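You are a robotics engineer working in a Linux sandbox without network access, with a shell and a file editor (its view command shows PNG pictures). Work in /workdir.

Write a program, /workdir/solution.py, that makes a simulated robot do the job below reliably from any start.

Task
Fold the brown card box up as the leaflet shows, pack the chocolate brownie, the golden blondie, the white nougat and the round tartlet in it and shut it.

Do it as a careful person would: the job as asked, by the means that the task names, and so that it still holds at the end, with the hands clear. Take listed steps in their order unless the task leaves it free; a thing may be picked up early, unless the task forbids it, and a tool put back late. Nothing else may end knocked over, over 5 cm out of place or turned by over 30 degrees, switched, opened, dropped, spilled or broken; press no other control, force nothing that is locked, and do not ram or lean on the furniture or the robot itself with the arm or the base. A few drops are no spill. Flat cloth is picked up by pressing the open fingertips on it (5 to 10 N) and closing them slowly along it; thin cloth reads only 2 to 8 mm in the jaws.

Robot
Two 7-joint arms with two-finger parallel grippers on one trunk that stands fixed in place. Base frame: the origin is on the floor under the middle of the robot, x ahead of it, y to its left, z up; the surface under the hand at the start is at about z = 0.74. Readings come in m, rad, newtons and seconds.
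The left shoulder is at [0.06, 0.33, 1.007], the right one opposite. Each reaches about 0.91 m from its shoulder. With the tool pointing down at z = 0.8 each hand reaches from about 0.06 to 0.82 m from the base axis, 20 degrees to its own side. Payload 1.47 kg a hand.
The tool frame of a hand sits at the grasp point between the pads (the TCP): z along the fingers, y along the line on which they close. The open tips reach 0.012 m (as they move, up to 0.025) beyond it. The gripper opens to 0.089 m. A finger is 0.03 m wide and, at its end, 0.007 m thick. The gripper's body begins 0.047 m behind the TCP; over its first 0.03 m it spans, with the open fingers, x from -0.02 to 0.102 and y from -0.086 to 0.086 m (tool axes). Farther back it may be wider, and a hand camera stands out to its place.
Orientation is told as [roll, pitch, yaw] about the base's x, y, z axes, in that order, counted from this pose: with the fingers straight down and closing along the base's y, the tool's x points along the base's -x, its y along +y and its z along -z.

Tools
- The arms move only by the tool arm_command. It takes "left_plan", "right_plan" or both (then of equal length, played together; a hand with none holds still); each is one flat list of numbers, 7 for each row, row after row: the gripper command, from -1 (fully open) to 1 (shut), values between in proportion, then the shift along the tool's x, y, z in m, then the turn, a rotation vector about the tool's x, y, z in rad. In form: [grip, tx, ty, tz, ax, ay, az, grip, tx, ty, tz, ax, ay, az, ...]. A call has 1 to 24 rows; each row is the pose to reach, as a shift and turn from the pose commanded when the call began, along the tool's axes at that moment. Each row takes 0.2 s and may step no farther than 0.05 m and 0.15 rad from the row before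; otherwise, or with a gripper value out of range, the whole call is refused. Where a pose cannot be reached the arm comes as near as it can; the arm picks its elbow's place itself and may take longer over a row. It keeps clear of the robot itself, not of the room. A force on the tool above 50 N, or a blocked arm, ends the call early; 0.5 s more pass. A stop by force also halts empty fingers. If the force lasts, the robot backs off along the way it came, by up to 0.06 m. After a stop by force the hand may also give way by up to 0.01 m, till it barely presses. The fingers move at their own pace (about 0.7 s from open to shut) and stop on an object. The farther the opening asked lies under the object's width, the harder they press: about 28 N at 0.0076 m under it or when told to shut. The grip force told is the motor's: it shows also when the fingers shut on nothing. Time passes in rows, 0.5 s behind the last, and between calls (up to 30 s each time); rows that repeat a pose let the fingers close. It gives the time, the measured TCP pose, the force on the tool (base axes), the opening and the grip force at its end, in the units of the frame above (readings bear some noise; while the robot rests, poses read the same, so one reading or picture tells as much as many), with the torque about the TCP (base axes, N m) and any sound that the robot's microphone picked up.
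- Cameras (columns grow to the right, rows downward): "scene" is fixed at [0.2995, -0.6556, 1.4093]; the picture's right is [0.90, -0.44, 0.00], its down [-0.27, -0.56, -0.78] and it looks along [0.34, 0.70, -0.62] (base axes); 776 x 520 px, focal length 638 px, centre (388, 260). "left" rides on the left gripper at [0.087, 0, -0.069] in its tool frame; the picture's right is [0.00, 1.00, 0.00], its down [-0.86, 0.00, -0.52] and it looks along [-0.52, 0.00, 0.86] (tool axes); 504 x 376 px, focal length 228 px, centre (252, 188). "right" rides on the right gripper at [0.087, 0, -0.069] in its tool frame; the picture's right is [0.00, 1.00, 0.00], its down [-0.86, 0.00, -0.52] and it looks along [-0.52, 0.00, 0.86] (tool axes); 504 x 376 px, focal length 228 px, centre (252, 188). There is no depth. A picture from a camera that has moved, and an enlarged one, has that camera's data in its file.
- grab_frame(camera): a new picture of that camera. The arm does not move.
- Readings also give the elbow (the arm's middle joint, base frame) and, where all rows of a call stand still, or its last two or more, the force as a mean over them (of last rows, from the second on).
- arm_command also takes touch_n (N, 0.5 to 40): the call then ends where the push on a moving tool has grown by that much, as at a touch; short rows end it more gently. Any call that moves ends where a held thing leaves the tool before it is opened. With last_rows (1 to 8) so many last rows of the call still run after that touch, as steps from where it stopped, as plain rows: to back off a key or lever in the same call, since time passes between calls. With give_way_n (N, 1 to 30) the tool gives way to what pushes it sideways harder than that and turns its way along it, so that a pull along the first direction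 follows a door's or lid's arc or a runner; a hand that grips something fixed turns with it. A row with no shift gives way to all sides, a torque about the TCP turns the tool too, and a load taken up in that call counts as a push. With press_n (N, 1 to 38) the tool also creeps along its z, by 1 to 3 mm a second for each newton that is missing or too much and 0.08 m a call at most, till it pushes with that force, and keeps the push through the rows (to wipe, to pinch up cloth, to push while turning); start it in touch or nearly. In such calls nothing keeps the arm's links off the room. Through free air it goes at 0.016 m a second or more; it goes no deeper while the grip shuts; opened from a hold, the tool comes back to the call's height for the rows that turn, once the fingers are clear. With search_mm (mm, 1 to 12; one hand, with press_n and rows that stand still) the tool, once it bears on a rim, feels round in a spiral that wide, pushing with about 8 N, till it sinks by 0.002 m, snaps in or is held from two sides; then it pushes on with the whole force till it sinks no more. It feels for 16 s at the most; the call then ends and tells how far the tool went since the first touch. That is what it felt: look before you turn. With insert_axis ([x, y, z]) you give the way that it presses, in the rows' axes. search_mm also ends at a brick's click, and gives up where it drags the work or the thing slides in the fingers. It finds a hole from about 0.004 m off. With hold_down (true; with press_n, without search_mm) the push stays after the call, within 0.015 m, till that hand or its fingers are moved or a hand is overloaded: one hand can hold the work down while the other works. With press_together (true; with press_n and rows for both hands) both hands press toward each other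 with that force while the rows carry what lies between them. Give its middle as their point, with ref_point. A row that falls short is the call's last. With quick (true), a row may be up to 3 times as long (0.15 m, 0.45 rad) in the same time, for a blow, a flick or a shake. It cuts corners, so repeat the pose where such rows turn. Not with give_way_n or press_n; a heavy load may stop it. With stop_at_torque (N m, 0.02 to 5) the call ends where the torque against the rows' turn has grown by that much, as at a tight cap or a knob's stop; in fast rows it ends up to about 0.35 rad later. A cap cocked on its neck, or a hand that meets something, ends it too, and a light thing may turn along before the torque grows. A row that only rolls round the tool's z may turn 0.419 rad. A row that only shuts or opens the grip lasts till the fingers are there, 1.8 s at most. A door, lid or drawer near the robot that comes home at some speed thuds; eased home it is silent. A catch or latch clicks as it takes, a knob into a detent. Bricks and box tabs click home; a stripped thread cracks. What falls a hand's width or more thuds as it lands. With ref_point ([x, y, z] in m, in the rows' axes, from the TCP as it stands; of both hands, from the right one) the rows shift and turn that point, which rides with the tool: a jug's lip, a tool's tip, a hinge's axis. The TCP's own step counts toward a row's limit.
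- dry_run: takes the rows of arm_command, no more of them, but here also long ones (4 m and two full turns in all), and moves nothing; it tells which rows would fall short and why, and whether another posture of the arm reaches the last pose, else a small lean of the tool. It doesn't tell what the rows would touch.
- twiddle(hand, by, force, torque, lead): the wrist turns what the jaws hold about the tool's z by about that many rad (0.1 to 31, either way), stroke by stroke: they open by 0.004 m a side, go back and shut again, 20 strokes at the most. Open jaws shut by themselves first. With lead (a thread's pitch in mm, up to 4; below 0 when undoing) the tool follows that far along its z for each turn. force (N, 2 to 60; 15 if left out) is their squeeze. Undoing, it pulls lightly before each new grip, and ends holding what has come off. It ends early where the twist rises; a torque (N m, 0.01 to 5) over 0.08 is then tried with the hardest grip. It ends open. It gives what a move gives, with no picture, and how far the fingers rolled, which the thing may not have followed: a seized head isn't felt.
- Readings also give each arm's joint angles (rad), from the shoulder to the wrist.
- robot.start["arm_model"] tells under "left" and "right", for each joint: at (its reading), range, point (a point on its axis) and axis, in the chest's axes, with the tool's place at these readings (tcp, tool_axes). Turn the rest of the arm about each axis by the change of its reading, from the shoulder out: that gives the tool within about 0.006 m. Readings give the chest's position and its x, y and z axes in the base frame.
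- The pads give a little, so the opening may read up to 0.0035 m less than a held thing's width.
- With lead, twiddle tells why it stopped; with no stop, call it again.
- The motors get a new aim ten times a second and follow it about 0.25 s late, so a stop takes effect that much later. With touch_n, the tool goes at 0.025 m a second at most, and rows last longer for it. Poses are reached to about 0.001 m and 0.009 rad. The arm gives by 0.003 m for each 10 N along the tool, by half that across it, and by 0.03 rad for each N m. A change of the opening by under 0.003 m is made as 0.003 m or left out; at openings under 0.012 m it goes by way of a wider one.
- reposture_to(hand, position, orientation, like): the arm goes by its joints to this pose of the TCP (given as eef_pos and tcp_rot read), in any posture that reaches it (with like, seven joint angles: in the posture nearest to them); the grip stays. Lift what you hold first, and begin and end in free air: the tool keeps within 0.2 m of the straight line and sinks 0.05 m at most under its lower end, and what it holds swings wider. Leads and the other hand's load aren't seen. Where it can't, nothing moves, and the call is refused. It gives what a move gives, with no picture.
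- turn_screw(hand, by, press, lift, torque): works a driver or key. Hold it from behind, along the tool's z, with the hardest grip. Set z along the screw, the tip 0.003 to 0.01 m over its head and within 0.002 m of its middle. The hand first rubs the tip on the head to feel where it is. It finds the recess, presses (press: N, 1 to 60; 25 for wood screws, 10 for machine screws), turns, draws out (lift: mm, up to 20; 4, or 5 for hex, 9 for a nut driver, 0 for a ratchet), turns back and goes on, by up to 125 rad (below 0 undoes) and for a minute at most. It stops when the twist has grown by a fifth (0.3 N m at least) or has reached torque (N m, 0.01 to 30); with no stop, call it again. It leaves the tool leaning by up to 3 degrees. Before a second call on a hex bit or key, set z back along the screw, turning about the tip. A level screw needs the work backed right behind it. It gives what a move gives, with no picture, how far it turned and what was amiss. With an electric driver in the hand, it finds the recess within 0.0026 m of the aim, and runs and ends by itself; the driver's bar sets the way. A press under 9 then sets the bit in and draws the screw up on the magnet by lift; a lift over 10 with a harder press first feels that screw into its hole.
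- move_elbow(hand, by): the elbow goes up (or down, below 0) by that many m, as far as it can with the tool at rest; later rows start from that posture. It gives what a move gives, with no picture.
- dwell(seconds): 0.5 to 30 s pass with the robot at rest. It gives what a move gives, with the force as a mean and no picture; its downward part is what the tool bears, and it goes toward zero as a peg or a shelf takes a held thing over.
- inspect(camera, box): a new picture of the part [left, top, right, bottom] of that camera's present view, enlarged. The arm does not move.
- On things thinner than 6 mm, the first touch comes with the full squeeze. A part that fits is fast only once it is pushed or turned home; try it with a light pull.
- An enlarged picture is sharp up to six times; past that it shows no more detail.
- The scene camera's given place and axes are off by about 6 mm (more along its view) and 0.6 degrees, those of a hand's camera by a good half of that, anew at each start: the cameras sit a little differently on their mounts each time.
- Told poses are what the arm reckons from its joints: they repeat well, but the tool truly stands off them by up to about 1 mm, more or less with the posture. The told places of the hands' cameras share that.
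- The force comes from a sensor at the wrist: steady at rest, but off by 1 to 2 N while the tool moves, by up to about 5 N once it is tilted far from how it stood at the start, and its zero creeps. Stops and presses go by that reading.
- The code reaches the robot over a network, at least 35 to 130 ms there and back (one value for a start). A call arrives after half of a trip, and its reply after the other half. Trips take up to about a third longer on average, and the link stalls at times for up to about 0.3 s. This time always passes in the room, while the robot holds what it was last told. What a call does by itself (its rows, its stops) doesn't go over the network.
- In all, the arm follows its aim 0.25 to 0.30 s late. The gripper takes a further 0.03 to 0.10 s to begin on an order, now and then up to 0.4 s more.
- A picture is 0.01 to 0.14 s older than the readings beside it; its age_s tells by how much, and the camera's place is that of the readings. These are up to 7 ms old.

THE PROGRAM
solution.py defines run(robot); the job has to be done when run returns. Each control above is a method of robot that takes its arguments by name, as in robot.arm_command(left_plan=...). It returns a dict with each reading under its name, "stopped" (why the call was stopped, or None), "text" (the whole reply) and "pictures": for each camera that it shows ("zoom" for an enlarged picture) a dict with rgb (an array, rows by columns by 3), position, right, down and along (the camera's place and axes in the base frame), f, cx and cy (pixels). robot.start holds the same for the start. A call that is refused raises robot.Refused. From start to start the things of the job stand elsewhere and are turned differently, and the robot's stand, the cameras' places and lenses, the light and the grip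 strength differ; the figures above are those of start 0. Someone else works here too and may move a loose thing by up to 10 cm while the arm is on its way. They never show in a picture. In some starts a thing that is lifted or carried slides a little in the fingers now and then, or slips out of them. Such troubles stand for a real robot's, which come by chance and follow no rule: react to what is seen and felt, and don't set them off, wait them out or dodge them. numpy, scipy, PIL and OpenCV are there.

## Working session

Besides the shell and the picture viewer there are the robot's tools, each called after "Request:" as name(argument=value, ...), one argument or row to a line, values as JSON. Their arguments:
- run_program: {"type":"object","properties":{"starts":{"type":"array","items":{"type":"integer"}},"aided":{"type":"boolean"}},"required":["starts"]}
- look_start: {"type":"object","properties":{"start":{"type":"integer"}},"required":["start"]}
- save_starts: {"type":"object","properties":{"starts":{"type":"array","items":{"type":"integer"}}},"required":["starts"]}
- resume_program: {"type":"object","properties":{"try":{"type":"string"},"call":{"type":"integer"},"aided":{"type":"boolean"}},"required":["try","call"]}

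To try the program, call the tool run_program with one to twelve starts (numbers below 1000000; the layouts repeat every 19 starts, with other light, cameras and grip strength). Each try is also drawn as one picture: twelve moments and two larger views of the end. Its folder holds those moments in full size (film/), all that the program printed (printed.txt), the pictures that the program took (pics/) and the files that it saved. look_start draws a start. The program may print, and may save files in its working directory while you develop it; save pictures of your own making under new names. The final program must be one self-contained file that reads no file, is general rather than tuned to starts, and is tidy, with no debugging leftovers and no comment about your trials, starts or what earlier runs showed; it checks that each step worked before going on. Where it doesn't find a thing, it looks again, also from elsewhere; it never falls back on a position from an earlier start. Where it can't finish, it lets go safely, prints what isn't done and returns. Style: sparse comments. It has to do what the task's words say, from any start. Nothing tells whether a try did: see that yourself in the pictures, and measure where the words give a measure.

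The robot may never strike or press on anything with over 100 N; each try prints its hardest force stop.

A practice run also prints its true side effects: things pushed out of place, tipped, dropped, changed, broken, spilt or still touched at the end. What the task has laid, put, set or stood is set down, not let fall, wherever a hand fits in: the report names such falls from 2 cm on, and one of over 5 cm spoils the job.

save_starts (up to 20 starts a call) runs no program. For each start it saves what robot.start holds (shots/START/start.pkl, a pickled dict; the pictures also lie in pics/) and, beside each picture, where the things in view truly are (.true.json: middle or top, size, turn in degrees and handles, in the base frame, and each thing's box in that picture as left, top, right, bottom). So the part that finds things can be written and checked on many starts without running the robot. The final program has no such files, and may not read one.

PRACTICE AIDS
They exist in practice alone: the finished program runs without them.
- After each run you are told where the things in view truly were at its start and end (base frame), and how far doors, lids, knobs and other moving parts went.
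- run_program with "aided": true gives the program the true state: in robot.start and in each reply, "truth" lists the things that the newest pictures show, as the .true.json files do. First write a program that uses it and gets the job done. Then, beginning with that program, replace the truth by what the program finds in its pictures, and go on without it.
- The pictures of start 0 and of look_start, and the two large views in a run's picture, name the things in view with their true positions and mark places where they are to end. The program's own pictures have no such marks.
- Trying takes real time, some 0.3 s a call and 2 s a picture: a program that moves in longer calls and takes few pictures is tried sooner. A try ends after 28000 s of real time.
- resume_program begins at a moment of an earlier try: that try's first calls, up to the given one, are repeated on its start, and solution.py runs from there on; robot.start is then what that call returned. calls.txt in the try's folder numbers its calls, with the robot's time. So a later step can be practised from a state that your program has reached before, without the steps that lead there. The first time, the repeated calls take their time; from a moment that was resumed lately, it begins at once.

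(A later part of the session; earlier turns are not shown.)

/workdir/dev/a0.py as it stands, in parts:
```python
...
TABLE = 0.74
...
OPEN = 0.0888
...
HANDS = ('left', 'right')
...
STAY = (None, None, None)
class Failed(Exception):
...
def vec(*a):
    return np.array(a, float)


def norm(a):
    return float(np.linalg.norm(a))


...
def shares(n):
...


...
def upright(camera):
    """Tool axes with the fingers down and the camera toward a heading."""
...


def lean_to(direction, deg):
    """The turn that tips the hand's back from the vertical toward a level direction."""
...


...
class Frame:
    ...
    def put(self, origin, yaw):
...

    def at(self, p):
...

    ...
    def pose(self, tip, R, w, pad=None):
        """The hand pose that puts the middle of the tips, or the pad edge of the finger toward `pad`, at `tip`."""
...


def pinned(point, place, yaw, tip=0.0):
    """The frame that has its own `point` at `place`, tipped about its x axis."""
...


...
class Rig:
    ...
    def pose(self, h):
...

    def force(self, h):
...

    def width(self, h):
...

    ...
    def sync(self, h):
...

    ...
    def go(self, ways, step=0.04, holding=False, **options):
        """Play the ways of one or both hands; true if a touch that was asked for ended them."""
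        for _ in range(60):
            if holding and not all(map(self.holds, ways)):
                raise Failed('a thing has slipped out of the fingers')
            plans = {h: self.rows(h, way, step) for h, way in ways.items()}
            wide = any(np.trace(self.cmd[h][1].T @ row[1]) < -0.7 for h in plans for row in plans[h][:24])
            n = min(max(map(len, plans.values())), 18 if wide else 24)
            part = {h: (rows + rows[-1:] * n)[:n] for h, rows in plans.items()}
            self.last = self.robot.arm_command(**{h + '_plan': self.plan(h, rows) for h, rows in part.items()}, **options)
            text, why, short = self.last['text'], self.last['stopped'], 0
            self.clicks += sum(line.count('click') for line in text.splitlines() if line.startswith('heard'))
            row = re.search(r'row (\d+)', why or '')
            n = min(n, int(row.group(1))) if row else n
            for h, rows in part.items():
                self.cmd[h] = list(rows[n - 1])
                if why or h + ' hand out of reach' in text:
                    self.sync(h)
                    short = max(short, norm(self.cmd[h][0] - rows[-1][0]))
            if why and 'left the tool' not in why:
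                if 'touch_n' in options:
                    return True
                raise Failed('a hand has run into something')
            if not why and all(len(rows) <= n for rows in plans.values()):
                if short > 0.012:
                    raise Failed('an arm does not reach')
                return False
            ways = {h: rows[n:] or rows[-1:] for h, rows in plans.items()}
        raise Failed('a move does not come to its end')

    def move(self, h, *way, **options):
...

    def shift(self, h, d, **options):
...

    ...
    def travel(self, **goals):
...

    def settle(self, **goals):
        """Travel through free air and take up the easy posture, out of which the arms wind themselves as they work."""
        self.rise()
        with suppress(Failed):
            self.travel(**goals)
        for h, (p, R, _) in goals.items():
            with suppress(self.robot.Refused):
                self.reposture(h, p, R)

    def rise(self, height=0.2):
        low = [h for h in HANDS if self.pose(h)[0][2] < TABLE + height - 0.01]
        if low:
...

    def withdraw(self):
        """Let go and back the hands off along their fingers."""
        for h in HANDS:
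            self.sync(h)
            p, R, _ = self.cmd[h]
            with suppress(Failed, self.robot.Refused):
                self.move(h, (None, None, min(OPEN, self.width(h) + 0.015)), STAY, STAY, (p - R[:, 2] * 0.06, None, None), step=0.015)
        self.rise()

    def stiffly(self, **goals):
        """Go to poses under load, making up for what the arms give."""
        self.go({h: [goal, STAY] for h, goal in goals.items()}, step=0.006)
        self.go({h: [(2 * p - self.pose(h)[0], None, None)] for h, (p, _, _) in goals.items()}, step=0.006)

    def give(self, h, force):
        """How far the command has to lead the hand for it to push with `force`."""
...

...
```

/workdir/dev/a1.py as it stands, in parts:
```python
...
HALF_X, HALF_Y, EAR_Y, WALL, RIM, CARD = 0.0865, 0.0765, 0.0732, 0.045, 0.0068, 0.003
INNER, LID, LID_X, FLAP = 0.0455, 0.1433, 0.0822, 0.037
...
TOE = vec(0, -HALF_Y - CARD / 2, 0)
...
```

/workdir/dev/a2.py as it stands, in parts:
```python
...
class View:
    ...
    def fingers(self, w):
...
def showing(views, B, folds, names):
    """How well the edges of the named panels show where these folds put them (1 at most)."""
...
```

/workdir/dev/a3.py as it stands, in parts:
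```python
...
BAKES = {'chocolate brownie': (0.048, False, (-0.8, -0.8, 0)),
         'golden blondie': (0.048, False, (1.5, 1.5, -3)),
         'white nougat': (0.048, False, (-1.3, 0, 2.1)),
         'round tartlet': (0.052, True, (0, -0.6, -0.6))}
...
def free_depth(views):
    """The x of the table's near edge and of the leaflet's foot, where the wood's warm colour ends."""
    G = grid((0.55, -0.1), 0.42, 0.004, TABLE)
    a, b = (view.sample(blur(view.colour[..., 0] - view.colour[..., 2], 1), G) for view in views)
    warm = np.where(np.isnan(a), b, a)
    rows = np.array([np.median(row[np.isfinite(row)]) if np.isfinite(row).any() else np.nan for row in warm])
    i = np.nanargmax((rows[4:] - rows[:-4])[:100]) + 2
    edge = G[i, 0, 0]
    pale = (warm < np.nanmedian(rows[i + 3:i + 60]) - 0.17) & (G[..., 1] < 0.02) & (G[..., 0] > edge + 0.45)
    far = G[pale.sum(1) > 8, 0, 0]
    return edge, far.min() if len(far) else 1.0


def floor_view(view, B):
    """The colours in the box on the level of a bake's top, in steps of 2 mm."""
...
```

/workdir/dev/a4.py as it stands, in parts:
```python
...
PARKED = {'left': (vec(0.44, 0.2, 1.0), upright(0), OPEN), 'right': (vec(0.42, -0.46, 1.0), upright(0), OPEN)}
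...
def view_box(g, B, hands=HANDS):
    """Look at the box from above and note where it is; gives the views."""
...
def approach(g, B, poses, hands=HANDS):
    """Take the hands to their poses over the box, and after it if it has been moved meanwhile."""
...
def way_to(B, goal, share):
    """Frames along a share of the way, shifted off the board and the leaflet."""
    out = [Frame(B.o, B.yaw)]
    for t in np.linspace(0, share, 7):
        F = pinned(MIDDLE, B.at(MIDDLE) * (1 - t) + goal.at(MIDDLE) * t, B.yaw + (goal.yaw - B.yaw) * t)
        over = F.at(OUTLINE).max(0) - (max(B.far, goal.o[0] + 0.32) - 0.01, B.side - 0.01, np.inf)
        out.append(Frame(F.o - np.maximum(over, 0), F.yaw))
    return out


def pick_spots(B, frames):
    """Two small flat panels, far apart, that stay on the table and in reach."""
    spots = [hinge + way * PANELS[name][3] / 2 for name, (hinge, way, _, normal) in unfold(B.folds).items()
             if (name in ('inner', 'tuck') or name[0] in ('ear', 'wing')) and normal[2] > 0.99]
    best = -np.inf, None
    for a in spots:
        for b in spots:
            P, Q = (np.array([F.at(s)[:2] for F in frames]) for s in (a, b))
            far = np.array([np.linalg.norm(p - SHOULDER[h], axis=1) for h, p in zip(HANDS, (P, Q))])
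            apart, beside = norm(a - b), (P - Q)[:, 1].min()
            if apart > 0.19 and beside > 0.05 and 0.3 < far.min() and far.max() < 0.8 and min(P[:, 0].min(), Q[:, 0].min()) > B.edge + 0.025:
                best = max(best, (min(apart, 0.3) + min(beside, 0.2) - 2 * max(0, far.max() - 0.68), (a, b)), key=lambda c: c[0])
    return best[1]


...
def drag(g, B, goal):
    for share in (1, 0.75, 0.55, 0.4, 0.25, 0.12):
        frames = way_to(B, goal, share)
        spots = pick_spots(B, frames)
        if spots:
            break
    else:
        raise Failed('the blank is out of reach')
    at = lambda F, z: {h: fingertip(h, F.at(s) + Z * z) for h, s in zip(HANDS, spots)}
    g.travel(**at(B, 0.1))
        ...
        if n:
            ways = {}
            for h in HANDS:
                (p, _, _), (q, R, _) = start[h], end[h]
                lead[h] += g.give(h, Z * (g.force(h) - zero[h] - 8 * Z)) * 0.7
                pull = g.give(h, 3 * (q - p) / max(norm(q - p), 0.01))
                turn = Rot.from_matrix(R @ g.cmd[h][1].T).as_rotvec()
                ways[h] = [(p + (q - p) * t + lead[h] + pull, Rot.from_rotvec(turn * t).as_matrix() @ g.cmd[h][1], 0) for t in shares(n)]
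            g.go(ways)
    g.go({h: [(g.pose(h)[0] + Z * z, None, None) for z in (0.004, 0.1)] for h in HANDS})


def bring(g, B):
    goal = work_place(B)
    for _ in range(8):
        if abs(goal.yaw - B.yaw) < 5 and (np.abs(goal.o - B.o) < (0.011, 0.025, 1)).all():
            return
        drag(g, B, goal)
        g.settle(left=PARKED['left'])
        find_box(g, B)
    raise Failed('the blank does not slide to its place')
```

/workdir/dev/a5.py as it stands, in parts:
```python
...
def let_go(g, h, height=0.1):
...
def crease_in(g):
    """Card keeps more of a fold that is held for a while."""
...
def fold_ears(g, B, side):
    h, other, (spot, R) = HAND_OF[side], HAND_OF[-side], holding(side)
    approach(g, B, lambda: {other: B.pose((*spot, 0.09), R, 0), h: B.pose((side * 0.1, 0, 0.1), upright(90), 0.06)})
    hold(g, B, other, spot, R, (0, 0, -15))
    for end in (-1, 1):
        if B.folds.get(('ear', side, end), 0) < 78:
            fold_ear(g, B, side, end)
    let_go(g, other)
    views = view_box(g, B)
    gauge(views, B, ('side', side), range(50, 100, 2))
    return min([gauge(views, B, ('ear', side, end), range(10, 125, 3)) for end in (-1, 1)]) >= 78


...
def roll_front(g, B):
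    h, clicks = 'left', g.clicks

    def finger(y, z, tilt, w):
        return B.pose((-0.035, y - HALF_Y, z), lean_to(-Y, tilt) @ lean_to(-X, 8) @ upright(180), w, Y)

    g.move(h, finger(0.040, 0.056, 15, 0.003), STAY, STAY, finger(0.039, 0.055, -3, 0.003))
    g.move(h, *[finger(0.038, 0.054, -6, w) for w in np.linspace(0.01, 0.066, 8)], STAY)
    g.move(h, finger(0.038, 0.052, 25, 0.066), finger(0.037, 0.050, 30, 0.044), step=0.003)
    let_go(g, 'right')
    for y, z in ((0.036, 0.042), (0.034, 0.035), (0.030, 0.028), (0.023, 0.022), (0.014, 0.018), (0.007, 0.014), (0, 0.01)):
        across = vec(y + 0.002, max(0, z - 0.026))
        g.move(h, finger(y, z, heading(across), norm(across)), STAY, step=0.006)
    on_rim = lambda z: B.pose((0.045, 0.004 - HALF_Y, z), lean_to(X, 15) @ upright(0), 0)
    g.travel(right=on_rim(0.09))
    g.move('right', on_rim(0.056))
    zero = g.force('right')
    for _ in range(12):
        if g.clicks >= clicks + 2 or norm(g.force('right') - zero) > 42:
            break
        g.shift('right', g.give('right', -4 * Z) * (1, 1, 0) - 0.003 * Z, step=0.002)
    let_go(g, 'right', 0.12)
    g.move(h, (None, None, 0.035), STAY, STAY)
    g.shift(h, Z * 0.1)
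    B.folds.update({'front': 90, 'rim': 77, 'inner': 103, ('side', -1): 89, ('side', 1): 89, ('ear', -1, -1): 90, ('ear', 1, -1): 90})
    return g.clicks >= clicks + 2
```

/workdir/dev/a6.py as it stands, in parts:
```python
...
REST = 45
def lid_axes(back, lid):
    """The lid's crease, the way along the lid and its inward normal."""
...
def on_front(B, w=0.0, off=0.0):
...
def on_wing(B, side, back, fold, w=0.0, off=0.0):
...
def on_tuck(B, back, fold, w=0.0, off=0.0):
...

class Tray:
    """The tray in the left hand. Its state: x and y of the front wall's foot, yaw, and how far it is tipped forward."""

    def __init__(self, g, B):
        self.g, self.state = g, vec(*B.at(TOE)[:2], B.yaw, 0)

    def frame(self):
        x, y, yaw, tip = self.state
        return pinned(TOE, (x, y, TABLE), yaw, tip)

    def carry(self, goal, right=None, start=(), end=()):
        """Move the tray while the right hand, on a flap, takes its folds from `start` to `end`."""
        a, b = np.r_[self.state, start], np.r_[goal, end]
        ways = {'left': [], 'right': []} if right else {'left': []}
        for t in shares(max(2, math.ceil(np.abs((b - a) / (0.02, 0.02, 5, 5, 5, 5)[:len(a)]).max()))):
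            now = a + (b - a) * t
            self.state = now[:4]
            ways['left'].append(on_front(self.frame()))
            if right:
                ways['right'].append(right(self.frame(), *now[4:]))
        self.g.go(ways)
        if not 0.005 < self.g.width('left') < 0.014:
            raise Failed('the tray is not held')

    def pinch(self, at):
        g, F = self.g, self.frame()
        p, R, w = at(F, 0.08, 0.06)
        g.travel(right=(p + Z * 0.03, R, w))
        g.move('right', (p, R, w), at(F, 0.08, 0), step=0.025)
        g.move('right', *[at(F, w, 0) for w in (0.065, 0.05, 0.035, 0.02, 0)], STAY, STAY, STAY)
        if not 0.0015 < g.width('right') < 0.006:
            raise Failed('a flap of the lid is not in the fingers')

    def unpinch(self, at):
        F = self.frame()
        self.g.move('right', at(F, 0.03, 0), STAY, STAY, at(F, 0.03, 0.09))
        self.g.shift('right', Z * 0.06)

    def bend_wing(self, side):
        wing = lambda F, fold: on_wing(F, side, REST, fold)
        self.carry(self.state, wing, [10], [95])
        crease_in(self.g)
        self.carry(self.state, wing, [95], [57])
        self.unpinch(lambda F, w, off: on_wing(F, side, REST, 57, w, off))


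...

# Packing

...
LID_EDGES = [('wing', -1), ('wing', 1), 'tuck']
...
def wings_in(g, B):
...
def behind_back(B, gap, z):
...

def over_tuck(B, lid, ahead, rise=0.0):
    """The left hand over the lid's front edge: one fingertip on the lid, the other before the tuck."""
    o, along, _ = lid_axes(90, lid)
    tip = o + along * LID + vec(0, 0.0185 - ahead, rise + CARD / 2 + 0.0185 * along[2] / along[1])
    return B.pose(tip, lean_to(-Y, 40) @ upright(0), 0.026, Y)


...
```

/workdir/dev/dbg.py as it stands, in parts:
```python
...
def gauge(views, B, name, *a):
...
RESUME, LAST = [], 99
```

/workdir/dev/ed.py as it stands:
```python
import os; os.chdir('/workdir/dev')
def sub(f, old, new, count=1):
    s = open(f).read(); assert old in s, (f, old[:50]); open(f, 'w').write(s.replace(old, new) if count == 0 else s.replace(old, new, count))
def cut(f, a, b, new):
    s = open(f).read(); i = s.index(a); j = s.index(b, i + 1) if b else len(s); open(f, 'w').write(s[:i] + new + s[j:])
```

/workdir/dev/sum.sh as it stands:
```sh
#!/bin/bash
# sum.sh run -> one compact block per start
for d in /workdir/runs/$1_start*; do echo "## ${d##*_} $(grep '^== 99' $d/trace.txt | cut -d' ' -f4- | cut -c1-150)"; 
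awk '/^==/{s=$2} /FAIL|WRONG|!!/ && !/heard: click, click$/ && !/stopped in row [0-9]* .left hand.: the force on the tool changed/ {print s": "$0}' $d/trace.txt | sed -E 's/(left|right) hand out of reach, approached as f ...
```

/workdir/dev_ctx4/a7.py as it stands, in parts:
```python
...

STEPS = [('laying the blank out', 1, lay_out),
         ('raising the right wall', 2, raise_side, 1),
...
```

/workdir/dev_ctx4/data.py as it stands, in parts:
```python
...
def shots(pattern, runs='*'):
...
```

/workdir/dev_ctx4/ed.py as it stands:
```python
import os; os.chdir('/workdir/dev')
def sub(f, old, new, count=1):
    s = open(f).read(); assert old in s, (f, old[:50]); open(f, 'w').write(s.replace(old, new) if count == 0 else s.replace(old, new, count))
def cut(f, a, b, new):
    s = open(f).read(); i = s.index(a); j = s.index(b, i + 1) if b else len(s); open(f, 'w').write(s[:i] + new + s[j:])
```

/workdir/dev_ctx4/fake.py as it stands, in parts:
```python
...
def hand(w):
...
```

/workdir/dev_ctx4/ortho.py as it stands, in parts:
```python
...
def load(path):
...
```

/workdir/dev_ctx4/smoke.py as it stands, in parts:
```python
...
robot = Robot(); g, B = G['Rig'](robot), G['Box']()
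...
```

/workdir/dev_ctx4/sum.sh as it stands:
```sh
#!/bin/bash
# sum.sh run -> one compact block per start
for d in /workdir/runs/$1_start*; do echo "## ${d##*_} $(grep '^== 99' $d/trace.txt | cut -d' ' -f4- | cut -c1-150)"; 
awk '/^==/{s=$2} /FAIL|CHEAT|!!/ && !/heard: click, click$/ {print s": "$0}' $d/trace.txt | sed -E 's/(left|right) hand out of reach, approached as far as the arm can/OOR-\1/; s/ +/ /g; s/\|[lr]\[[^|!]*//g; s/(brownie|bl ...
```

```bash
cd /workdir && cp -r dev dev_ctx5 && python3 - <<'E'
import sys; sys.path.insert(0,'/workdir/dev')
from ed import *
# ears
sub('a5.py', "B.folds.get(('ear', side, end), 0) < 78", "B.folds.get(('ear', side, end), 0) < 74")
sub('a5.py', "range(10, 125, 3)) for end in (-1, 1)]) >= 78", "range(40, 116, 3)) for end in (-1, 1)]) >= 74")
# seat the front wall
sub('a5.py', """    for _ in range(12):
        if g.clicks >= clicks + 2 or norm(g.force('right') - zero) > 42:
            break
        g.shift('right', g.give('right', -4 * Z) * (1, 1, 0) - 0.003 * Z, step=0.002)
""", """    for _ in range(16):
        if norm(g.force('right') - zero) > 40:
            break
        g.shift('right', g.give('right', -4 * Z) * (1, 1, 0) - 0.003 * Z, step=0.002)
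    crease_in(g)
""")
sub('a5.py', "'rim': 77, 'inner': 103", "'rim': 83, 'inner': 97")
# drag
sub('a3.py', "far.min() if len(far) else 1.0", "far.min() if len(far) else edge + 0.53")
sub('a4.py', "np.linspace(0, share, 7)", "np.linspace(0, share, 9)")
sub('a4.py', """            apart, beside = norm(a - b), (P - Q)[:, 1].min()
            if apart > 0.19 and beside > 0.05 and 0.3 < far.min() and far.max() < 0.8 and min(P[:, 0].min(), Q[:, 0].min()) > B.edge + 0.025:
                best = max(best, (min(apart, 0.3) + min(beside, 0.2) - 2 * max(0, far.max() - 0.68), (a, b)), key=lambda c: c[0])
""", """            span, beside = norm(a - b), (P - Q)[:, 1].min()
            way = np.linalg.norm(np.diff([P, Q], axis=1), axis=2).sum(1).max()
            fits = 0.3 < far.min() and far.max() < 0.8 and np.r_[P, Q][:, 0].min() > B.edge + 0.025
            if fits and span > 0.19 and beside > 0.05 and way < 0.22:
                best = max(best, (min(span, 0.3) + min(beside, 0.2) - 2 * max(0, far.max() - 0.68), (a, b)), key=lambda c: c[0])
""")
sub('a4.py', "(1, 0.75, 0.55, 0.4, 0.25, 0.12)", "(1, 0.8, 0.65, 0.5, 0.4, 0.3, 0.2, 0.12)")
sub('a4.py', """            g.go(ways)
    g.go({h: [(g.pose""", """            g.go(ways)
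            if max(norm((g.force(h) - zero[h])[:2]) for h in HANDS) > 14:
                break
    g.go({h: [(g.pose""")
sub('a4.py', """    for _ in range(8):
        if abs(goal.yaw""", """    for _ in range(12):
        if abs(goal.yaw""")
# withdraw of chosen hands
sub('a0.py', '''    def withdraw(self):
        """Let go and back the hands off along their fingers."""
        for h in HANDS:''', '''    def back_off(self, h):
        """Let go and draw the hand back along its fingers."""
        if 1:''')
cut('a0.py', "        if 1:", "    def stiffly", """        self.sync(h)
        p, R, _ = self.cmd[h]
        with suppress(Failed, self.robot.Refused):
            self.move(h, (None, None, min(OPEN, self.width(h) + 0.015)), STAY, STAY, (p - R[:, 2] * 0.06, None, None), step=0.015)

    def withdraw(self):
        for h in HANDS:
            self.back_off(h)
        self.rise()

""")
cut('a6.py', "class Tray:", "# Packing", '''class Tray:
    """The tray in the left hand. Its state: x and y of the front wall's foot, yaw, and how far it is tipped forward."""

    def __init__(self, g, B):
        self.g, self.B, self.state = g, B, vec(*B.at(TOE)[:2], B.yaw, 0)

    def frame(self):
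        x, y, yaw, tip = self.state
        return pinned(TOE, (x, y, TABLE), yaw, tip)

    def check(self):
        if not 0.005 < self.g.width('left') < 0.014:
            raise Failed('the tray is not held')

    def carry(self, goal, right=None, start=(), end=()):
        """Move the tray while the right hand, on a flap, takes its folds from `start` to `end`."""
        self.check()
        a, b = np.r_[self.state, start], np.r_[goal, end]
        ways = {'left': [], 'right': []} if right else {'left': []}
        for t in shares(max(2, math.ceil(np.abs((b - a) / (0.02, 0.02, 5, 5, 5, 5)[:len(a)]).max()))):
            now = a + (b - a) * t
            self.state = now[:4]
            ways['left'].append(on_front(self.frame()))
            if right:
                ways['right'].append(right(self.frame(), *now[4:]))
        self.B.put(pinned(TOE, (*goal[:2], TABLE), goal[2]).o, goal[2])
        self.g.go(ways)
        self.check()

    def pinch(self, at):
        g, F = self.g, self.frame()
        p, R, w = at(F, 0.08, 0.06)
        g.travel(right=(p + Z * 0.03, R, w))
        g.move('right', (p, R, w), at(F, 0.08, 0), step=0.025)
        g.move('right', *[at(F, w, 0) for w in (0.065, 0.05, 0.035, 0.02, 0)], STAY, STAY, STAY)
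        if not 0.0015 < g.width('right') < 0.006:
            raise Failed('a flap of the lid is not in the fingers')

    def unpinch(self, at):
        F = self.frame()
        self.g.move('right', at(F, 0.03, 0), STAY, STAY, at(F, 0.03, 0.09))
        self.g.shift('right', Z * 0.06)

    def bend_back(self, x, y):
        first, back = (min(x + 0.03, max(x, self.B.far - 0.4)), y, -115), REST if 'back' in self.B.folds else -3
        self.carry((*first, 0))
        self.carry((*first, 42 - back))
        self.pinch(lambda F, w, off: on_wing(F, 1, back, 10, w, off))
        wall = lambda F, fold: on_wing(F, 1, fold, 10)
        self.carry((*first, 0), wall, [back], [90])
        self.B.folds['back'] = 40
        crease_in(self.g)
        self.carry((x, y, -100, 30), wall, [90], [REST])

    def bend_wing(self, side):
        wing = lambda F, fold: on_wing(F, side, REST, fold)
        self.carry(self.state, wing, [10], [95])
        self.B.folds['wing', side] = 54
        crease_in(self.g)
        self.carry(self.state, wing, [95], [57])
        self.unpinch(lambda F, w, off: on_wing(F, side, REST, 57, w, off))

    def bend_tuck(self, *place):
        self.carry((*place, 40))
        self.pinch(lambda F, w, off: on_tuck(F, REST, 5, w, off))
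        self.carry((*place, 10), on_tuck, [REST, 5], [REST, 75])
        self.carry((*place, 0), on_tuck, [REST, 75], [42, 120])
        self.B.folds['tuck'] = 70
        crease_in(self.g)
        self.carry((*place, 0), on_tuck, [42, 120], [42, 70])
        self.unpinch(lambda F, w, off: on_tuck(F, 42, 70, w, off))


def bend_flaps(g, B):
    x, y = max(B.edge + 0.04, min(0.42, B.far - 0.4)), min(-0.15, B.side - 0.1)
    view_box(g, B)
    g.settle(right=PARKED['right'])
    approach(g, B, lambda: dict(left=on_front(B, 0.035, 0.11)), ['left'])
    g.move('left', on_front(B, 0.035), step=0.02)
    g.move('left', on_front(B), STAY, STAY, STAY)
    tray = Tray(g, B)
    try:
        if ('wing', 1) not in B.folds:
            tray.bend_back(x, y)
            tray.bend_wing(1)
        if ('wing', -1) not in B.folds:
            tray.carry((x, -0.25, -85, 38))
            tray.pinch(lambda F, w, off: on_wing(F, -1, REST, 10, w, off))
            tray.bend_wing(-1)
        if 'tuck' not in B.folds:
            tray.bend_tuck(x, min(y, -0.18), -95)
    except Failed:
        g.back_off('right')
        tray.carry((*tray.state[:3], 0))
        raise
    tray.carry((min(x, max(0.42, B.edge + 0.012)), min(-0.15, B.side - 0.125), -105, 0))
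    g.move('left', on_front(B, 0.03), STAY, STAY, on_front(B, 0.03, 0.09))
    g.settle(right=PARKED['right'])
    B.floor = floor_view(view_box(g, B, ['left'])[0], B)
    return True


''')
cut('a6.py', "def over_tuck(", None, '''def over_tuck(B, lid, ahead, rise=0.0, lean=40, w=0.026):
    """The left hand over the lid's front edge: one fingertip on the lid, the other before the tuck."""
    o, along, _ = lid_axes(90, lid)
    tip = o + along * LID + vec(0, 0.0185 - ahead, rise + CARD / 2 + 0.0185 * along[2] / along[1])
    return B.pose(tip, lean_to(-Y, lean) @ upright(0), w, Y)


def tuck_in(g, B):
    """Bend the tuck in behind the front wall and, without leaving the lid, press that down."""
    lid = min(B.folds['lid'], 75)
    approach(g, B, lambda: dict(right=behind_back(B, 0.02, 0.15), left=over_tuck(B, lid + 2, 0.06, 0.08)))
    stop = behind_back(B, -0.001, 0.015)
    g.go({'right': [behind_back(B, 0.02, 0.015), stop], 'left': [over_tuck(B, lid, 0.06, 0.004)]}, step=0.02)
    g.move('left', over_tuck(B, lid, 0.02, 0.004), step=0.008)
    g.stiffly(left=over_tuck(B, lid + 2, -0.005), right=stop)
    lead = g.cmd['left'][0] - over_tuck(B, lid + 2, -0.005)[0]
    g.move('left', *[(over_tuck(B, a, -0.005)[0] + lead, None, None) for a in np.linspace(lid + 3, 80, 4)], step=0.004)
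    g.go({'left': [over_tuck(B, 81, -0.005, 0, lean, w) for lean, w in ((35, 0.03), (28, 0.033), (22, 0.04), (20, 0.048), (20, 0.055))],
          'right': [behind_back(B, 0.02, 0.02), behind_back(B, 0.03, 0.06)]}, step=0.008)
    g.move('left', over_tuck(B, 96, -0.005, 0, 20, 0.055), step=0.004, touch_n=8)
    crease_in(g)
    g.shift('left', Z * 0.04, step=0.008)
    B.folds.update(lid=89, tuck=91)
    views = view_box(g, B)
    return gauge(views, B, 'lid', range(60, 94), LID_EDGES) > 85 and showing(views, B, B.folds, ['rim']) > 0.3


def shut_lid(g, B):
    return (B.folds.get('lid', 0) > 60 or wings_in(g, B)) and tuck_in(g, B)
''')
cut('a7.py', "STEPS = [", "def run", '''STEPS = [('laying the blank out', 2, lay_out),
         ('raising the right wall', 3, raise_side, 1),
         ('raising the left wall', 3, raise_side, -1),
         ('folding the left ears in', 3, fold_ears, -1),
         ('folding the right ears in', 3, fold_ears, 1),
         ('locking the front wall', 2, front_wall),
         ('bending the lid up', 3, bend_flaps),
         *[(f'packing the {name}', 3, pack_bake, name) for name in BAKES],
         ('shutting the lid', 3, shut_lid),
         ('taking the hands away', 1, finish)]


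''')
E
dev/b.sh 5 052_start1 5 && python3 dev/smoke.py; awk '/^== 5/,/^== 6/' runs/052_start1/trace.txt | grep -E "^==" | cut -c1-80
```

```text
{"i": 5, "n": 173, "clock": 304.8, "B": [0.5199923
0 True; 1 False; 2 False; 3 False; 4 False; 5 True; 6 True; 7 False; 8 False; 9 False; 10 False; 11 False; 12 True; t=0 bw=89 fw=90 iw=104 lbe=94 lfe=90 llw=87 ls=89 lid=85 lf=93 rbe=95 rfe=90 rlw=87 rs=89 wt=74 [32, 91, 13] [-34, 78, 13] [48, 36, 13] [-17, 13, 13]
== 5 locking the front wall call 173 t=305 lbe=95 lfe=87 ls=81 rbe=95 rfe=86 rs=
== 6 bending the lid up call 222 t=380 fw=90 iw=100 lbe=95 lfe=90 ls=89 rbe=95 r
```

```bash
cd /workdir && python3 - <<'E'
import sys; sys.path.insert(0,'/workdir/dev')
from ed import *
sub('a6.py', "self.carry((*first, 42 - back))", "self.carry((*first, max(0, 42 - back)))")
E
cat > dev/b.sh <<'E'
#!/bin/bash
# b.sh [LAST] [run_dir step]...  -> debug build; with run_dir+step prints the call to resume from
cd /workdir; cat dev/a[0-7].py dev/dbg.py > solution.py; echo "LAST = ${1:-99}" >> solution.py; shift
while [ -n "$1" ]; do l=$(grep "^STATE {\"i\": $2," runs/$1/trace.txt | cut -c7-); echo "RESUME.append(json.loads(r'''$l'''))" >> solution.py; echo "$l" | cut -c1-50; shift 2; done
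python3 -m py_compile solution.py
E
dev/b.sh 99 052_start9 5
```

```text
{"i": 5, "n": 175, "clock": 306.2, "B": [0.4625891
```

Request:
resume_program(
  try="052_start9",
  call=175,
  aided=true,
)

```text
start 9: the program ran to its end; ended at 762 s after 238 calls; force stops 0; side effects: none; picture: runs/054_start9/film.png
truly, at the start (base frame, m): brown card box middle [0.422, -0.155, 0.741], turned 172.0 degrees; chocolate brownie middle [0.443, 0.319, 0.76], turned -129.0 degrees; brown card box inside top [0.421, -0.157, 0.743], turned 172.0 degrees; golden blondie middle [0.381, 0.253, 0.76], turned -139.0 degrees; white nougat middle [0.508, 0.257, 0.76], turned -136.0 degrees; round tartlet middle [0.447, 0.191, 0.76], turned -133.0 degrees; brown card box front wall middle [0.435, -0.057, 0.741], turned to -0.0 degrees (shut 90.0, open 0.0); brown card box wall top middle [0.438, -0.031, 0.741], turned to -0.0 degrees (shut 90.0, open 0.0); brown card box inner wall middle [0.442, -0.006, 0.741], turned to 0.0 degrees (shut 90.0, open 0.0); brown card box left front ear middle [0.543, -0.069, 0.741], turned to -0.0 degrees (shut 90.0, open 0.0); square board middle [0.445, 0.255, 0.745], turned -133.0 degrees; brown card box left side middle [0.53, -0.17, 0.741], turned to 0.0 degrees (shut 90.0, open 0.0); brown card box right front ear middle [0.327, -0.04, 0.741], turned to -0.0 degrees (shut 90.0, open 0.0); brown card box right side middle [0.313, -0.141, 0.741], turned to 0.0 degrees (shut 90.0, open 0.0); brown card box back wall middle [0.408, -0.254, 0.741], turned to -0.0 degrees (shut 90.0, open 0.0); brown card box left back ear middle [0.516, -0.268, 0.741], turned to 0.0 degrees (shut 90.0, open 0.0)
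truly, at the end (base frame, m): brown card box inside top [0.437, -0.166, 0.743], turned -105.0 degrees; square board middle [0.445, 0.255, 0.745], turned -133.0 degrees; brown card box right side middle [0.412, -0.249, 0.764], turned to 89.7 degrees (shut 90.0, open 0.0); brown card box right lid wing middle [0.416, -0.246, 0.766], turned to 87.6 degrees (shut 90.0, open 0.0); brown card box right back ear middle [0.488, -0.243, 0.764], turned to 94.9 degrees (shut 90.0, open 0.0); brown card box lid middle [0.44, -0.167, 0.783], turned to 92.5 degrees (shut 90.0, open 0.0); brown card box left side middle [0.458, -0.082, 0.764], turned to 89.7 degrees (shut 90.0, open 0.0); brown card box left lid wing middle [0.459, -0.086, 0.766], turned to 87.6 degrees (shut 90.0, open 0.0); brown card box back wall middle [0.509, -0.185, 0.764], turned to 90.1 degrees (shut 90.0, open 0.0); brown card box wall top middle [0.364, -0.146, 0.787], turned to 88.5 degrees (shut 90.0, open 0.0); brown card box inner wall middle [0.368, -0.147, 0.765], turned to 90.6 degrees (shut 90.0, open 0.0); brown card box lid flap middle [0.371, -0.148, 0.762], turned to 87.7 degrees (shut 90.0, open 0.0); brown card box front wall middle [0.361, -0.145, 0.764], turned to 89.3 degrees (shut 90.0, open 0.0)
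truly, parts that move: brown card box front wall turns from 90 (shut) to 0 (open) degrees: -0 at the start, -0.1 to 92 on the way, 89.3 at the end; brown card box wall top turns from 90 (shut) to 0 (open) degrees: -0 at the start, -0 to 92.9 on the way, 88.5 at the end; brown card box inner wall turns from 90 (shut) to 0 (open) degrees: 0 at the start, 0 to 122.6 on the way, 90.6 at the end; brown card box left front ear turns from 90 (shut) to 0 (open) degrees: -0 at the start, -13.2 to 149.4 on the way, 89.6 at the end; brown card box left side turns from 90 (shut) to 0 (open) degrees: 0 at the start, 0 to 140.7 on the way, 89.7 at the end; brown card box right front ear turns from 90 (shut) to 0 (open) degrees: -0 at the start, -18.6 to 149.2 on the way, 89.6 at the end; brown card box right side turns from 90 (shut) to 0 (open) degrees: 0 at the start, 0 to 142.7 on the way, 89.7 at the end; brown card box back wall turns from 90 (shut) to 0 (open) degrees: -0 at the start, -2.1 to 90.7 on the way, 90.1 at the end
t=762 bw=90 fw=89 iw=91 lbe=95 lfe=90 llw=88 ls=90 lid=92 lf=88 rbe=95 rfe=90 rlw=88 rs=90 wt=88 [33, 38, 13] [-34, 37, 13] [35, -24, 13] [-34, -26, 13]
```

```bash
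cd /workdir; dev/sum.sh 054; grep -E "roll_front" runs/054_start9/trace.txt | tail -9 | cut -c1-150; awk '/^== 11/,0' runs/054_start9/trace.txt | grep -v STATE | sed -E 's/(brownie|blondie|tartlet|nougat)\[[^ ]* //g' | cut -c1-170
```

```text
## start9 call 413 t=762 bw=90 fw=89 iw=91 lbe=95 lfe=90 llw=88 ls=90 lid=92 lf=88 rbe=95 rfe=90 rlw=88 rs=90 wt=88 [0.435, -0.165, 0.741] -105.0
5: 202 let_go:798<roll_front:935 !! stopped in row 5 (left hand): the held thing left the tool; the commanded pose is now the 
7: 285 pack_bake:1152 !! stopped in row 5 (left hand): the held thing left the tool; the commanded pose is now the 
7: FAIL check
8: 318 pack_bake:1150 !! stopped in row 7 (left hand): the held thing left the tool; the commanded pose is now the 
8: 319 pack_bake:1150 !! stopped in row 1 (left hand): the held thing left the tool; the commanded pose is now the 
9: 337 pack_bake:1150 !! stopped in row 7 (left hand): the held thing left the tool; the commanded pose is now the 
10: 356 pack_bake:1152 !! stopped in row 1 (left hand): the held thing left the tool; the commanded pose is now the 
11: 381 both:1207<wings_in:1211 bw=89 llw=84 rlw=90 !! stopped in row 7 (left hand): the held thing left the tool; the commanded pose is now the 
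216 roll_front:946<front_wall:1257 iw=111 wt=69 |l[-1,4,9] w9.3 g14.9 |r[5,-4,20] w0.0 g21.9
217 roll_front:946<front_wall:1257 iw=107 wt=73 |l[0,5,8] w9.6 g15.0 |r[4,-6,25] w0.0 g22.4
218 roll_front:946<front_wall:1257 iw=100 wt=80 |l[0,6,6] w9.6 g14.2 |r[6,-7,32] w0.0 g22.3 !! heard: click, click
219 roll_front:946<front_wall:1257  |l[0,7,6] w9.6 g14.8 |r[7,-9,38] w0.0 g21.7
220 roll_front:946<front_wall:1257 iw=94 ls=89 wt=87 |l[1,8,4] w9.9 g15.0 |r[8,-12,45] w0.0 g21.9
221 crease_in:803<roll_front:947 box[0.464,-0.133,0.742]-110/0 iw=88 rs=90 wt=92 |l[1,7,4] w9.9 g15.2 |r[7,-10,44] w0.0 g21.8
222 let_go:798<roll_front:948  |l[0,2,6] w9.6 g14.5 |r[0,0,0] w0.0 g21.0
223 roll_front:949<front_wall:1257 box[0.461,-0.133,0.742]-111/0 |r[0,0,0] w0.0 g21.8
224 roll_front:950<front_wall:1257  |r[0,0,0] w0.0 g21.4
== 11 shutting the lid call 365 t=667 bw=40 fw=89 iw=91 lbe=95 lfe=90 llw=54 ls=90 lf=70 rbe=95 rfe=90 rlw=54 rs=90 wt=88 [0.455, -0.17, 0.741] -105.0
JOINTS [0.4, 0.2, 0.4, 1.9, -0.2, 1.0, 1.0] [-0.4, -0.3, 0.0, 2.3, 0.0, 1.2, -0.4]
366 view_box:664<wings_in:1199 
367 view_box:664<wings_in:1199 
368 view_box:664<wings_in:1199 
   locate view_box:666<wings_in:1199 off 0.9 err [0.8 1.9] -0.1 f0.71
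371 approach:682<raise_lid:1189 
374 raise_lid:1190<wings_in:1200 
375 raise_lid:1191<wings_in:1200 lid=7
376 raise_lid:1192<wings_in:1200 lid=42
377 crease_in:803<raise_lid:1193 
378 raise_lid:1194<wings_in:1200 lid=34
379 wings_in:1202<shut_lid:1253 bw=91
380 wings_in:1204<shut_lid:1253 
381 both:1207<wings_in:1211 bw=89 box[0.449,-0.171,0.743]-104/1 llw=84 rlw=90 |l[-3,1,0] w47.7 g2.9 |r[2,0,-1] w49.2 g2.9 !! stopped in row 7 (left hand): the held thing 
382 both:1207<wings_in:1211 box[0.444,-0.169,0.741]-105/0 llw=88 lid=38 rlw=92 |l[-4,1,0] w46.8 g1.5 |r[3,0,0] w48.9 g1.9 !! stopped in row 4 (right hand): the held thing
383 both:1207<wings_in:1211 box[0.435,-0.166,0.741]-105/0 llw=95 lid=66 rlw=98 |l[-6,1,1] w47.1 g2.0 |r[4,0,0] w48.9 g2.0
384 crease_in:803<wings_in:1213  |l[-5,1,1] w47.1 g2.5 |r[3,0,0] w48.9 g2.1
385 both:1207<wings_in:1214 llw=87 rlw=87
386 wings_in:1215<shut_lid:1253 
387 view_box:664<wings_in:1218 
388 view_box:664<wings_in:1218 
389 view_box:664<wings_in:1218 
390 view_box:664<wings_in:1218 
   locate view_box:666<wings_in:1218 off 2.2 err [0.3 1.8] -0.2 f0.54
   gauge lid 69 true 68
393 approach:682<tuck_in:1235 bw=91
396 tuck_in:1237<shut_lid:1253 
397 tuck_in:1238<shut_lid:1253 |l[-1,-3,3] w25.5 g0.0 |r[0,2,0] w69.6 g0.1
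398 stiffly:243<tuck_in:1239 lid=73 lf=112 |l[-1,-4,3] w26.1 g1.2 |r[0,3,0] w69.6 g0.0
399 stiffly:244<tuck_in:1239 lf=118 |l[0,-5,4] w26.4 g1.5 |r[1,5,-1] w69.6 g0.1
400 tuck_in:1241<shut_lid:1253 lid=79 lf=111 |l[0,-2,3] w27.3 g3.2 |r[1,3,-1] w69.6 g0.0
401 tuck_in:1242<shut_lid:1253 lf=96 nougat[0.403,-0.192,0.753]-105/0
402 tuck_in:1244<shut_lid:1253 lid=92 lf=88 |l[1,-1,2] w55.2 g0.8 !! stopped in row 9 (left hand): the force on the tool changed by as much as was asked; the c
403 crease_in:803<tuck_in:1245  |l[-1,0,3] w55.5 g0.5
404 tuck_in:1246<shut_lid:1253 
405 view_box:664<tuck_in:1248 
406 view_box:664<tuck_in:1248 
407 view_box:664<tuck_in:1248 
408 view_box:664<tuck_in:1248 
   locate view_box:666<tuck_in:1248 off 1.0 err [0.4 0.9] -0.0 f0.70
   gauge lid 89 true 92
== 12 taking the hands away call 410 t=755 bw=90 fw=89 iw=91 lbe=95 lfe=90 llw=88 ls=90 lid=92 lf=88 rbe=95 rfe=90 rlw=88 rs=90 wt=88 [0.435, -0.165, 0.741] -105.0
JOINTS [-0.6, -0.3, 1.5, 2.1, 0.2, 0.9, 0.7] [0.2, -0.7, -0.0, 2.7, -0.1, 1.0, 0.2]
411 finish:1268 
412 finish:1268 
413 finish:1268 
== 99 end call 413 t=762 bw=90 fw=89 iw=91 lbe=95 lfe=90 llw=88 ls=90 lid=92 lf=88 rbe=95 rfe=90 rlw=88 rs=90 wt=88 [0.435, -0.165, 0.741] -105.0
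JOINTS [0.1, -0.3, 0.2, 2.2, 0.0, 1.2, 0.3] [-0.4, -0.3, 0.0, 2.3, 0.0, 1.2, -0.4]
```

View /workdir/runs/054_start9/film.png

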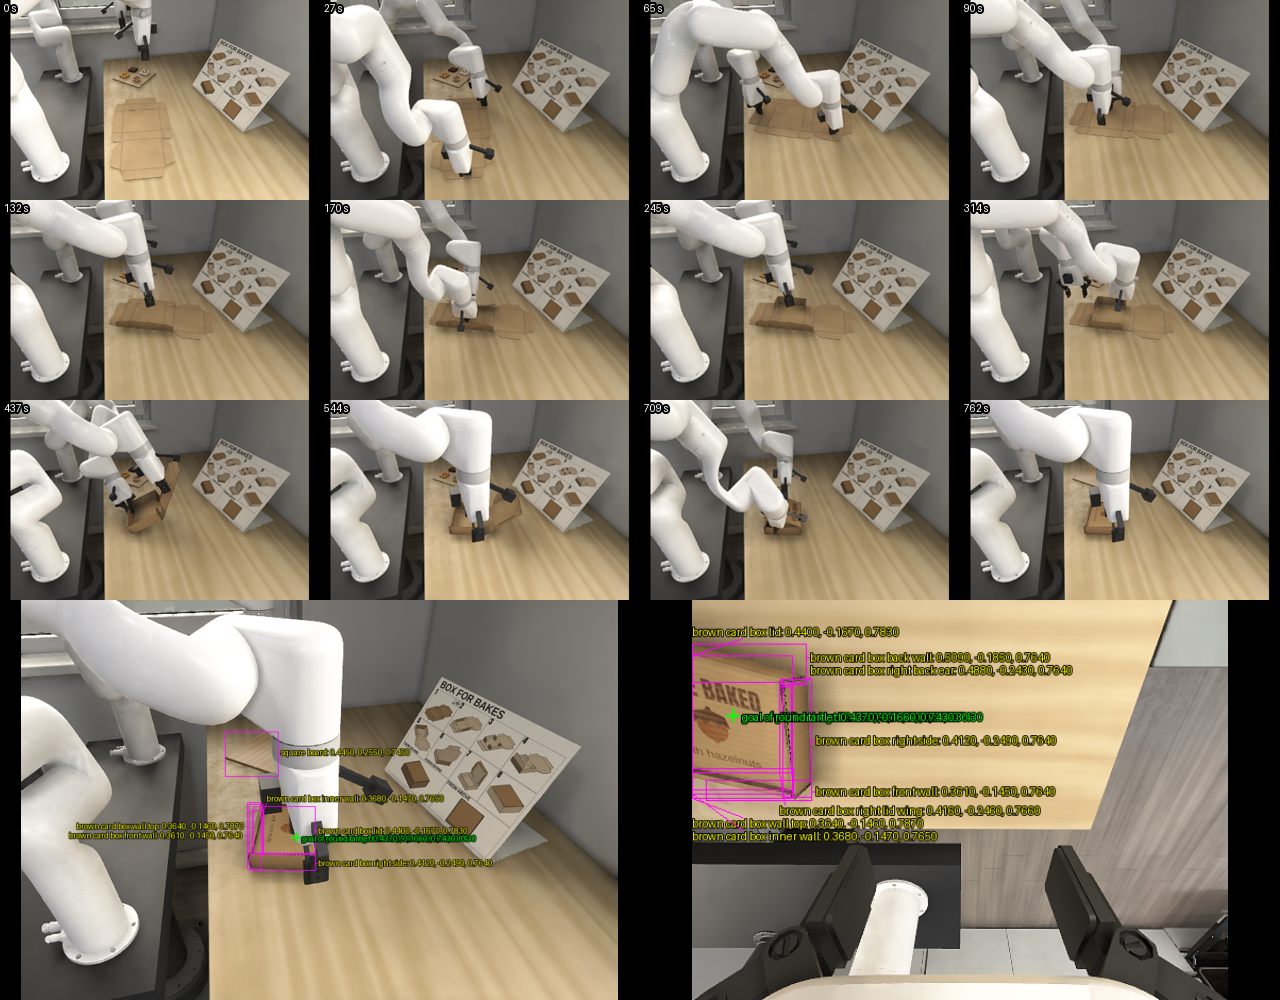

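```bash
cd /workdir && awk '/^== 7/,/^== 9/' runs/054_start9/trace.txt | grep -v STATE | cut -c1-210; python3 - <<'E'
import pickle
S=pickle.load(open('/workdir/runs/054_start9/shots.pkl','rb'))
for i,s in enumerate(S[:16]): print(i,s['tag'],s['hand'])
E
```

```text
== 7 packing the chocolate brownie call 276 t=521 bw=40 fw=89 iw=91 lbe=95 lfe=90 llw=54 ls=90 lf=70 rbe=95 rfe=90 rlw=54 rs=90 wt=88 [0.455, -0.17, 0.741] -105.0
JOINTS [0.5, 0.2, 0.4, 1.9, -0.2, 1.0, 1.0] [-0.4, -0.3, 0.0, 2.3, 0.0, 1.2, -0.4]
277 hover_over:1115<reach_round:1133 
279 reach_round:1135<pack_bake:1149 
280 reach_round:1136<pack_bake:1149 
281 reach_round:1137<pack_bake:1149  !! stopped in row 7 (left hand): the force on the tool changed by as much as was asked; the c
282 reach_round:1139<pack_bake:1149 
   bottom f0.71 seen 0.3 true 1.5
284 pack_bake:1150  |l[0,1,2] w41.7 g3.9
285 pack_bake:1152  !! stopped in row 5 (left hand): the held thing left the tool; the commanded pose is now the 
286 holds:141<pack_bake:1152 
287 holds:141<pack_bake:1155 
288 pack_bake:1157 
289 pack_bake:1158 
290 view_box:664<pack_bake:1159 
291 view_box:664<pack_bake:1159 
292 view_box:664<pack_bake:1159 
   locate view_box:666<pack_bake:1159 off 0.2 err [0.1 1.5] -0.0 f0.73
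   landed None true [-469. -141.   20.]
FAIL check
294 hover_over:1115<reach_round:1133 
296 reach_round:1135<pack_bake:1149 
297 reach_round:1136<pack_bake:1149 
298 reach_round:1137<pack_bake:1149  !! stopped in row 7 (left hand): the force on the tool changed by as much as was asked; the c
299 reach_round:1139<pack_bake:1149 
   bottom f0.69 seen 3.2 true 0.6
301 pack_bake:1150  |l[0,0,1] w41.1 g1.7
302 pack_bake:1152 brownie[0.442,0.319,0.81]-130/0 |l[0,0,0] w41.1 g2.0
303 pack_bake:1153 brownie[0.48,-0.211,0.811]-105/6 |l[0,1,0] w41.1 g1.9
304 pack_bake:1155 brownie[0.48,-0.211,0.757]-105/6 |l[0,0,0] w41.1 g1.8
305 pack_bake:1157 brownie[0.48,-0.212,0.753]-105/0
306 pack_bake:1158 
307 view_box:664<pack_bake:1159 
308 view_box:664<pack_bake:1159 
309 view_box:664<pack_bake:1159 
   locate view_box:666<pack_bake:1159 off 0.3 err [0.1 1.5] 0.0 f0.72
   landed [32. 34.  0.] true [34. 33. 13.]
== 8 packing the golden blondie call 310 t=578 bw=40 fw=89 iw=91 lbe=95 lfe=90 llw=54 ls=90 lf=70 rbe=95 rfe=90 rlw=54 rs=90 wt=88 [0.455, -0.17, 0.741] -105.0
JOINTS [0.5, 0.2, 0.4, 1.9, -0.2, 1.0, 1.0] [-0.4, -0.3, 0.0, 2.3, 0.0, 1.2, -0.4]
311 hover_over:1115<reach_round:1133 
313 reach_round:1135<pack_bake:1149 
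314 reach_round:1136<pack_bake:1149 
315 reach_round:1137<pack_bake:1149  !! stopped in row 6 (left hand): the force on the tool changed by as much as was asked; the c
316 reach_round:1139<pack_bake:1149 
   bottom f0.68 seen 0.3 true 1.7
318 pack_bake:1150  |l[0,1,1] w42.3 g4.1 !! stopped in row 7 (left hand): the held thing left the tool; the commanded pose is now the 
319 pack_bake:1150  |l[0,0,1] w42.9 g4.3 !! stopped in row 1 (left hand): the held thing left the tool; the commanded pose is now the 
320 pack_bake:1150  |l[0,0,0] w42.0 g1.8
321 pack_bake:1152 blondie[0.381,0.252,0.811]-139/0 |l[0,0,0] w42.0 g1.8
322 pack_bake:1153 blondie[0.496,-0.146,0.808]-105/6 |l[0,0,0] w42.0 g1.6
323 pack_bake:1155 blondie[0.496,-0.146,0.755]-106/5 |l[1,0,1] w42.0 g1.5
324 pack_bake:1157 blondie[0.496,-0.146,0.753]-105/0
325 pack_bake:1158 
326 view_box:664<pack_bake:1159 
327 view_box:664<pack_bake:1159 
328 view_box:664<pack_bake:1159 
   locate view_box:666<pack_bake:1159 off 0.2 err [0.2 1.4] 0.0 f0.73
   landed [-36.  34.   0.] true [-34.  32.  13.]
== 9 packing the white nougat call 329 t=609 bw=40 fw=89 iw=91 lbe=95 lfe=90 llw=54 ls=90 lf=70 rbe=95 rfe=90 rlw=54 rs=90 wt=88 [0.455, -0.17, 0.741] -105.0
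0 5 approach:683<raise_front:906 left
1 5 approach:683<raise_front:906 right
2 6 view_box:665<bend_flaps:1066 left
3 6 view_box:665<bend_flaps:1066 right
4 6 approach:683<bend_flaps:1068 left
5 6 view_box:665<bend_flaps:1089 left
6 7 hover_over:1116<reach_round:1133 left
7 7 reach_round:1140<pack_bake:1149 left
8 7 view_box:665<pack_bake:1159 left
9 7 hover_over:1116<reach_round:1133 left
10 7 reach_round:1140<pack_bake:1149 left
11 7 view_box:665<pack_bake:1159 left
12 8 hover_over:1116<reach_round:1133 left
13 8 reach_round:1140<pack_bake:1149 left
14 8 view_box:665<pack_bake:1159 left
15 9 hover_over:1116<reach_round:1133 left
```

```bash
cd /workdir && python3 - <<'E'
import sys; sys.path.insert(0,'/workdir/dev')
from ed import *
cut('a5.py', "    for _ in range(16):", "    let_go(g, 'right', 0.12)", """    with suppress(Failed):
        for _ in range(18):
            missing = 44.5 - norm(g.force('right') - zero)
            if missing < 1.5:
                break
            g.shift('right', min(1, missing / 8) * (g.give('right', -4 * Z) * (1, 1, 0) - 0.003 * Z), step=0.002)
        crease_in(g)
""")
sub('a5.py', "'rim': 83, 'inner': 97", "'rim': 87, 'inner': 93")
E
dev/b.sh 99 && python3 dev/smoke.py
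```

```text
0 True; 1 False; 2 False; 3 False; 4 False; 5 True; 6 True; 7 False; 8 False; 9 False; 10 False; 11 False; 12 True; t=0 bw=89 fw=90 iw=104 lbe=94 lfe=90 llw=87 ls=89 lid=85 lf=93 rbe=95 rfe=90 rlw=87 rs=89 wt=74 [33, 92, 13] [-33, 78, 13] [49, 36, 13] [-16, 13, 13]
```

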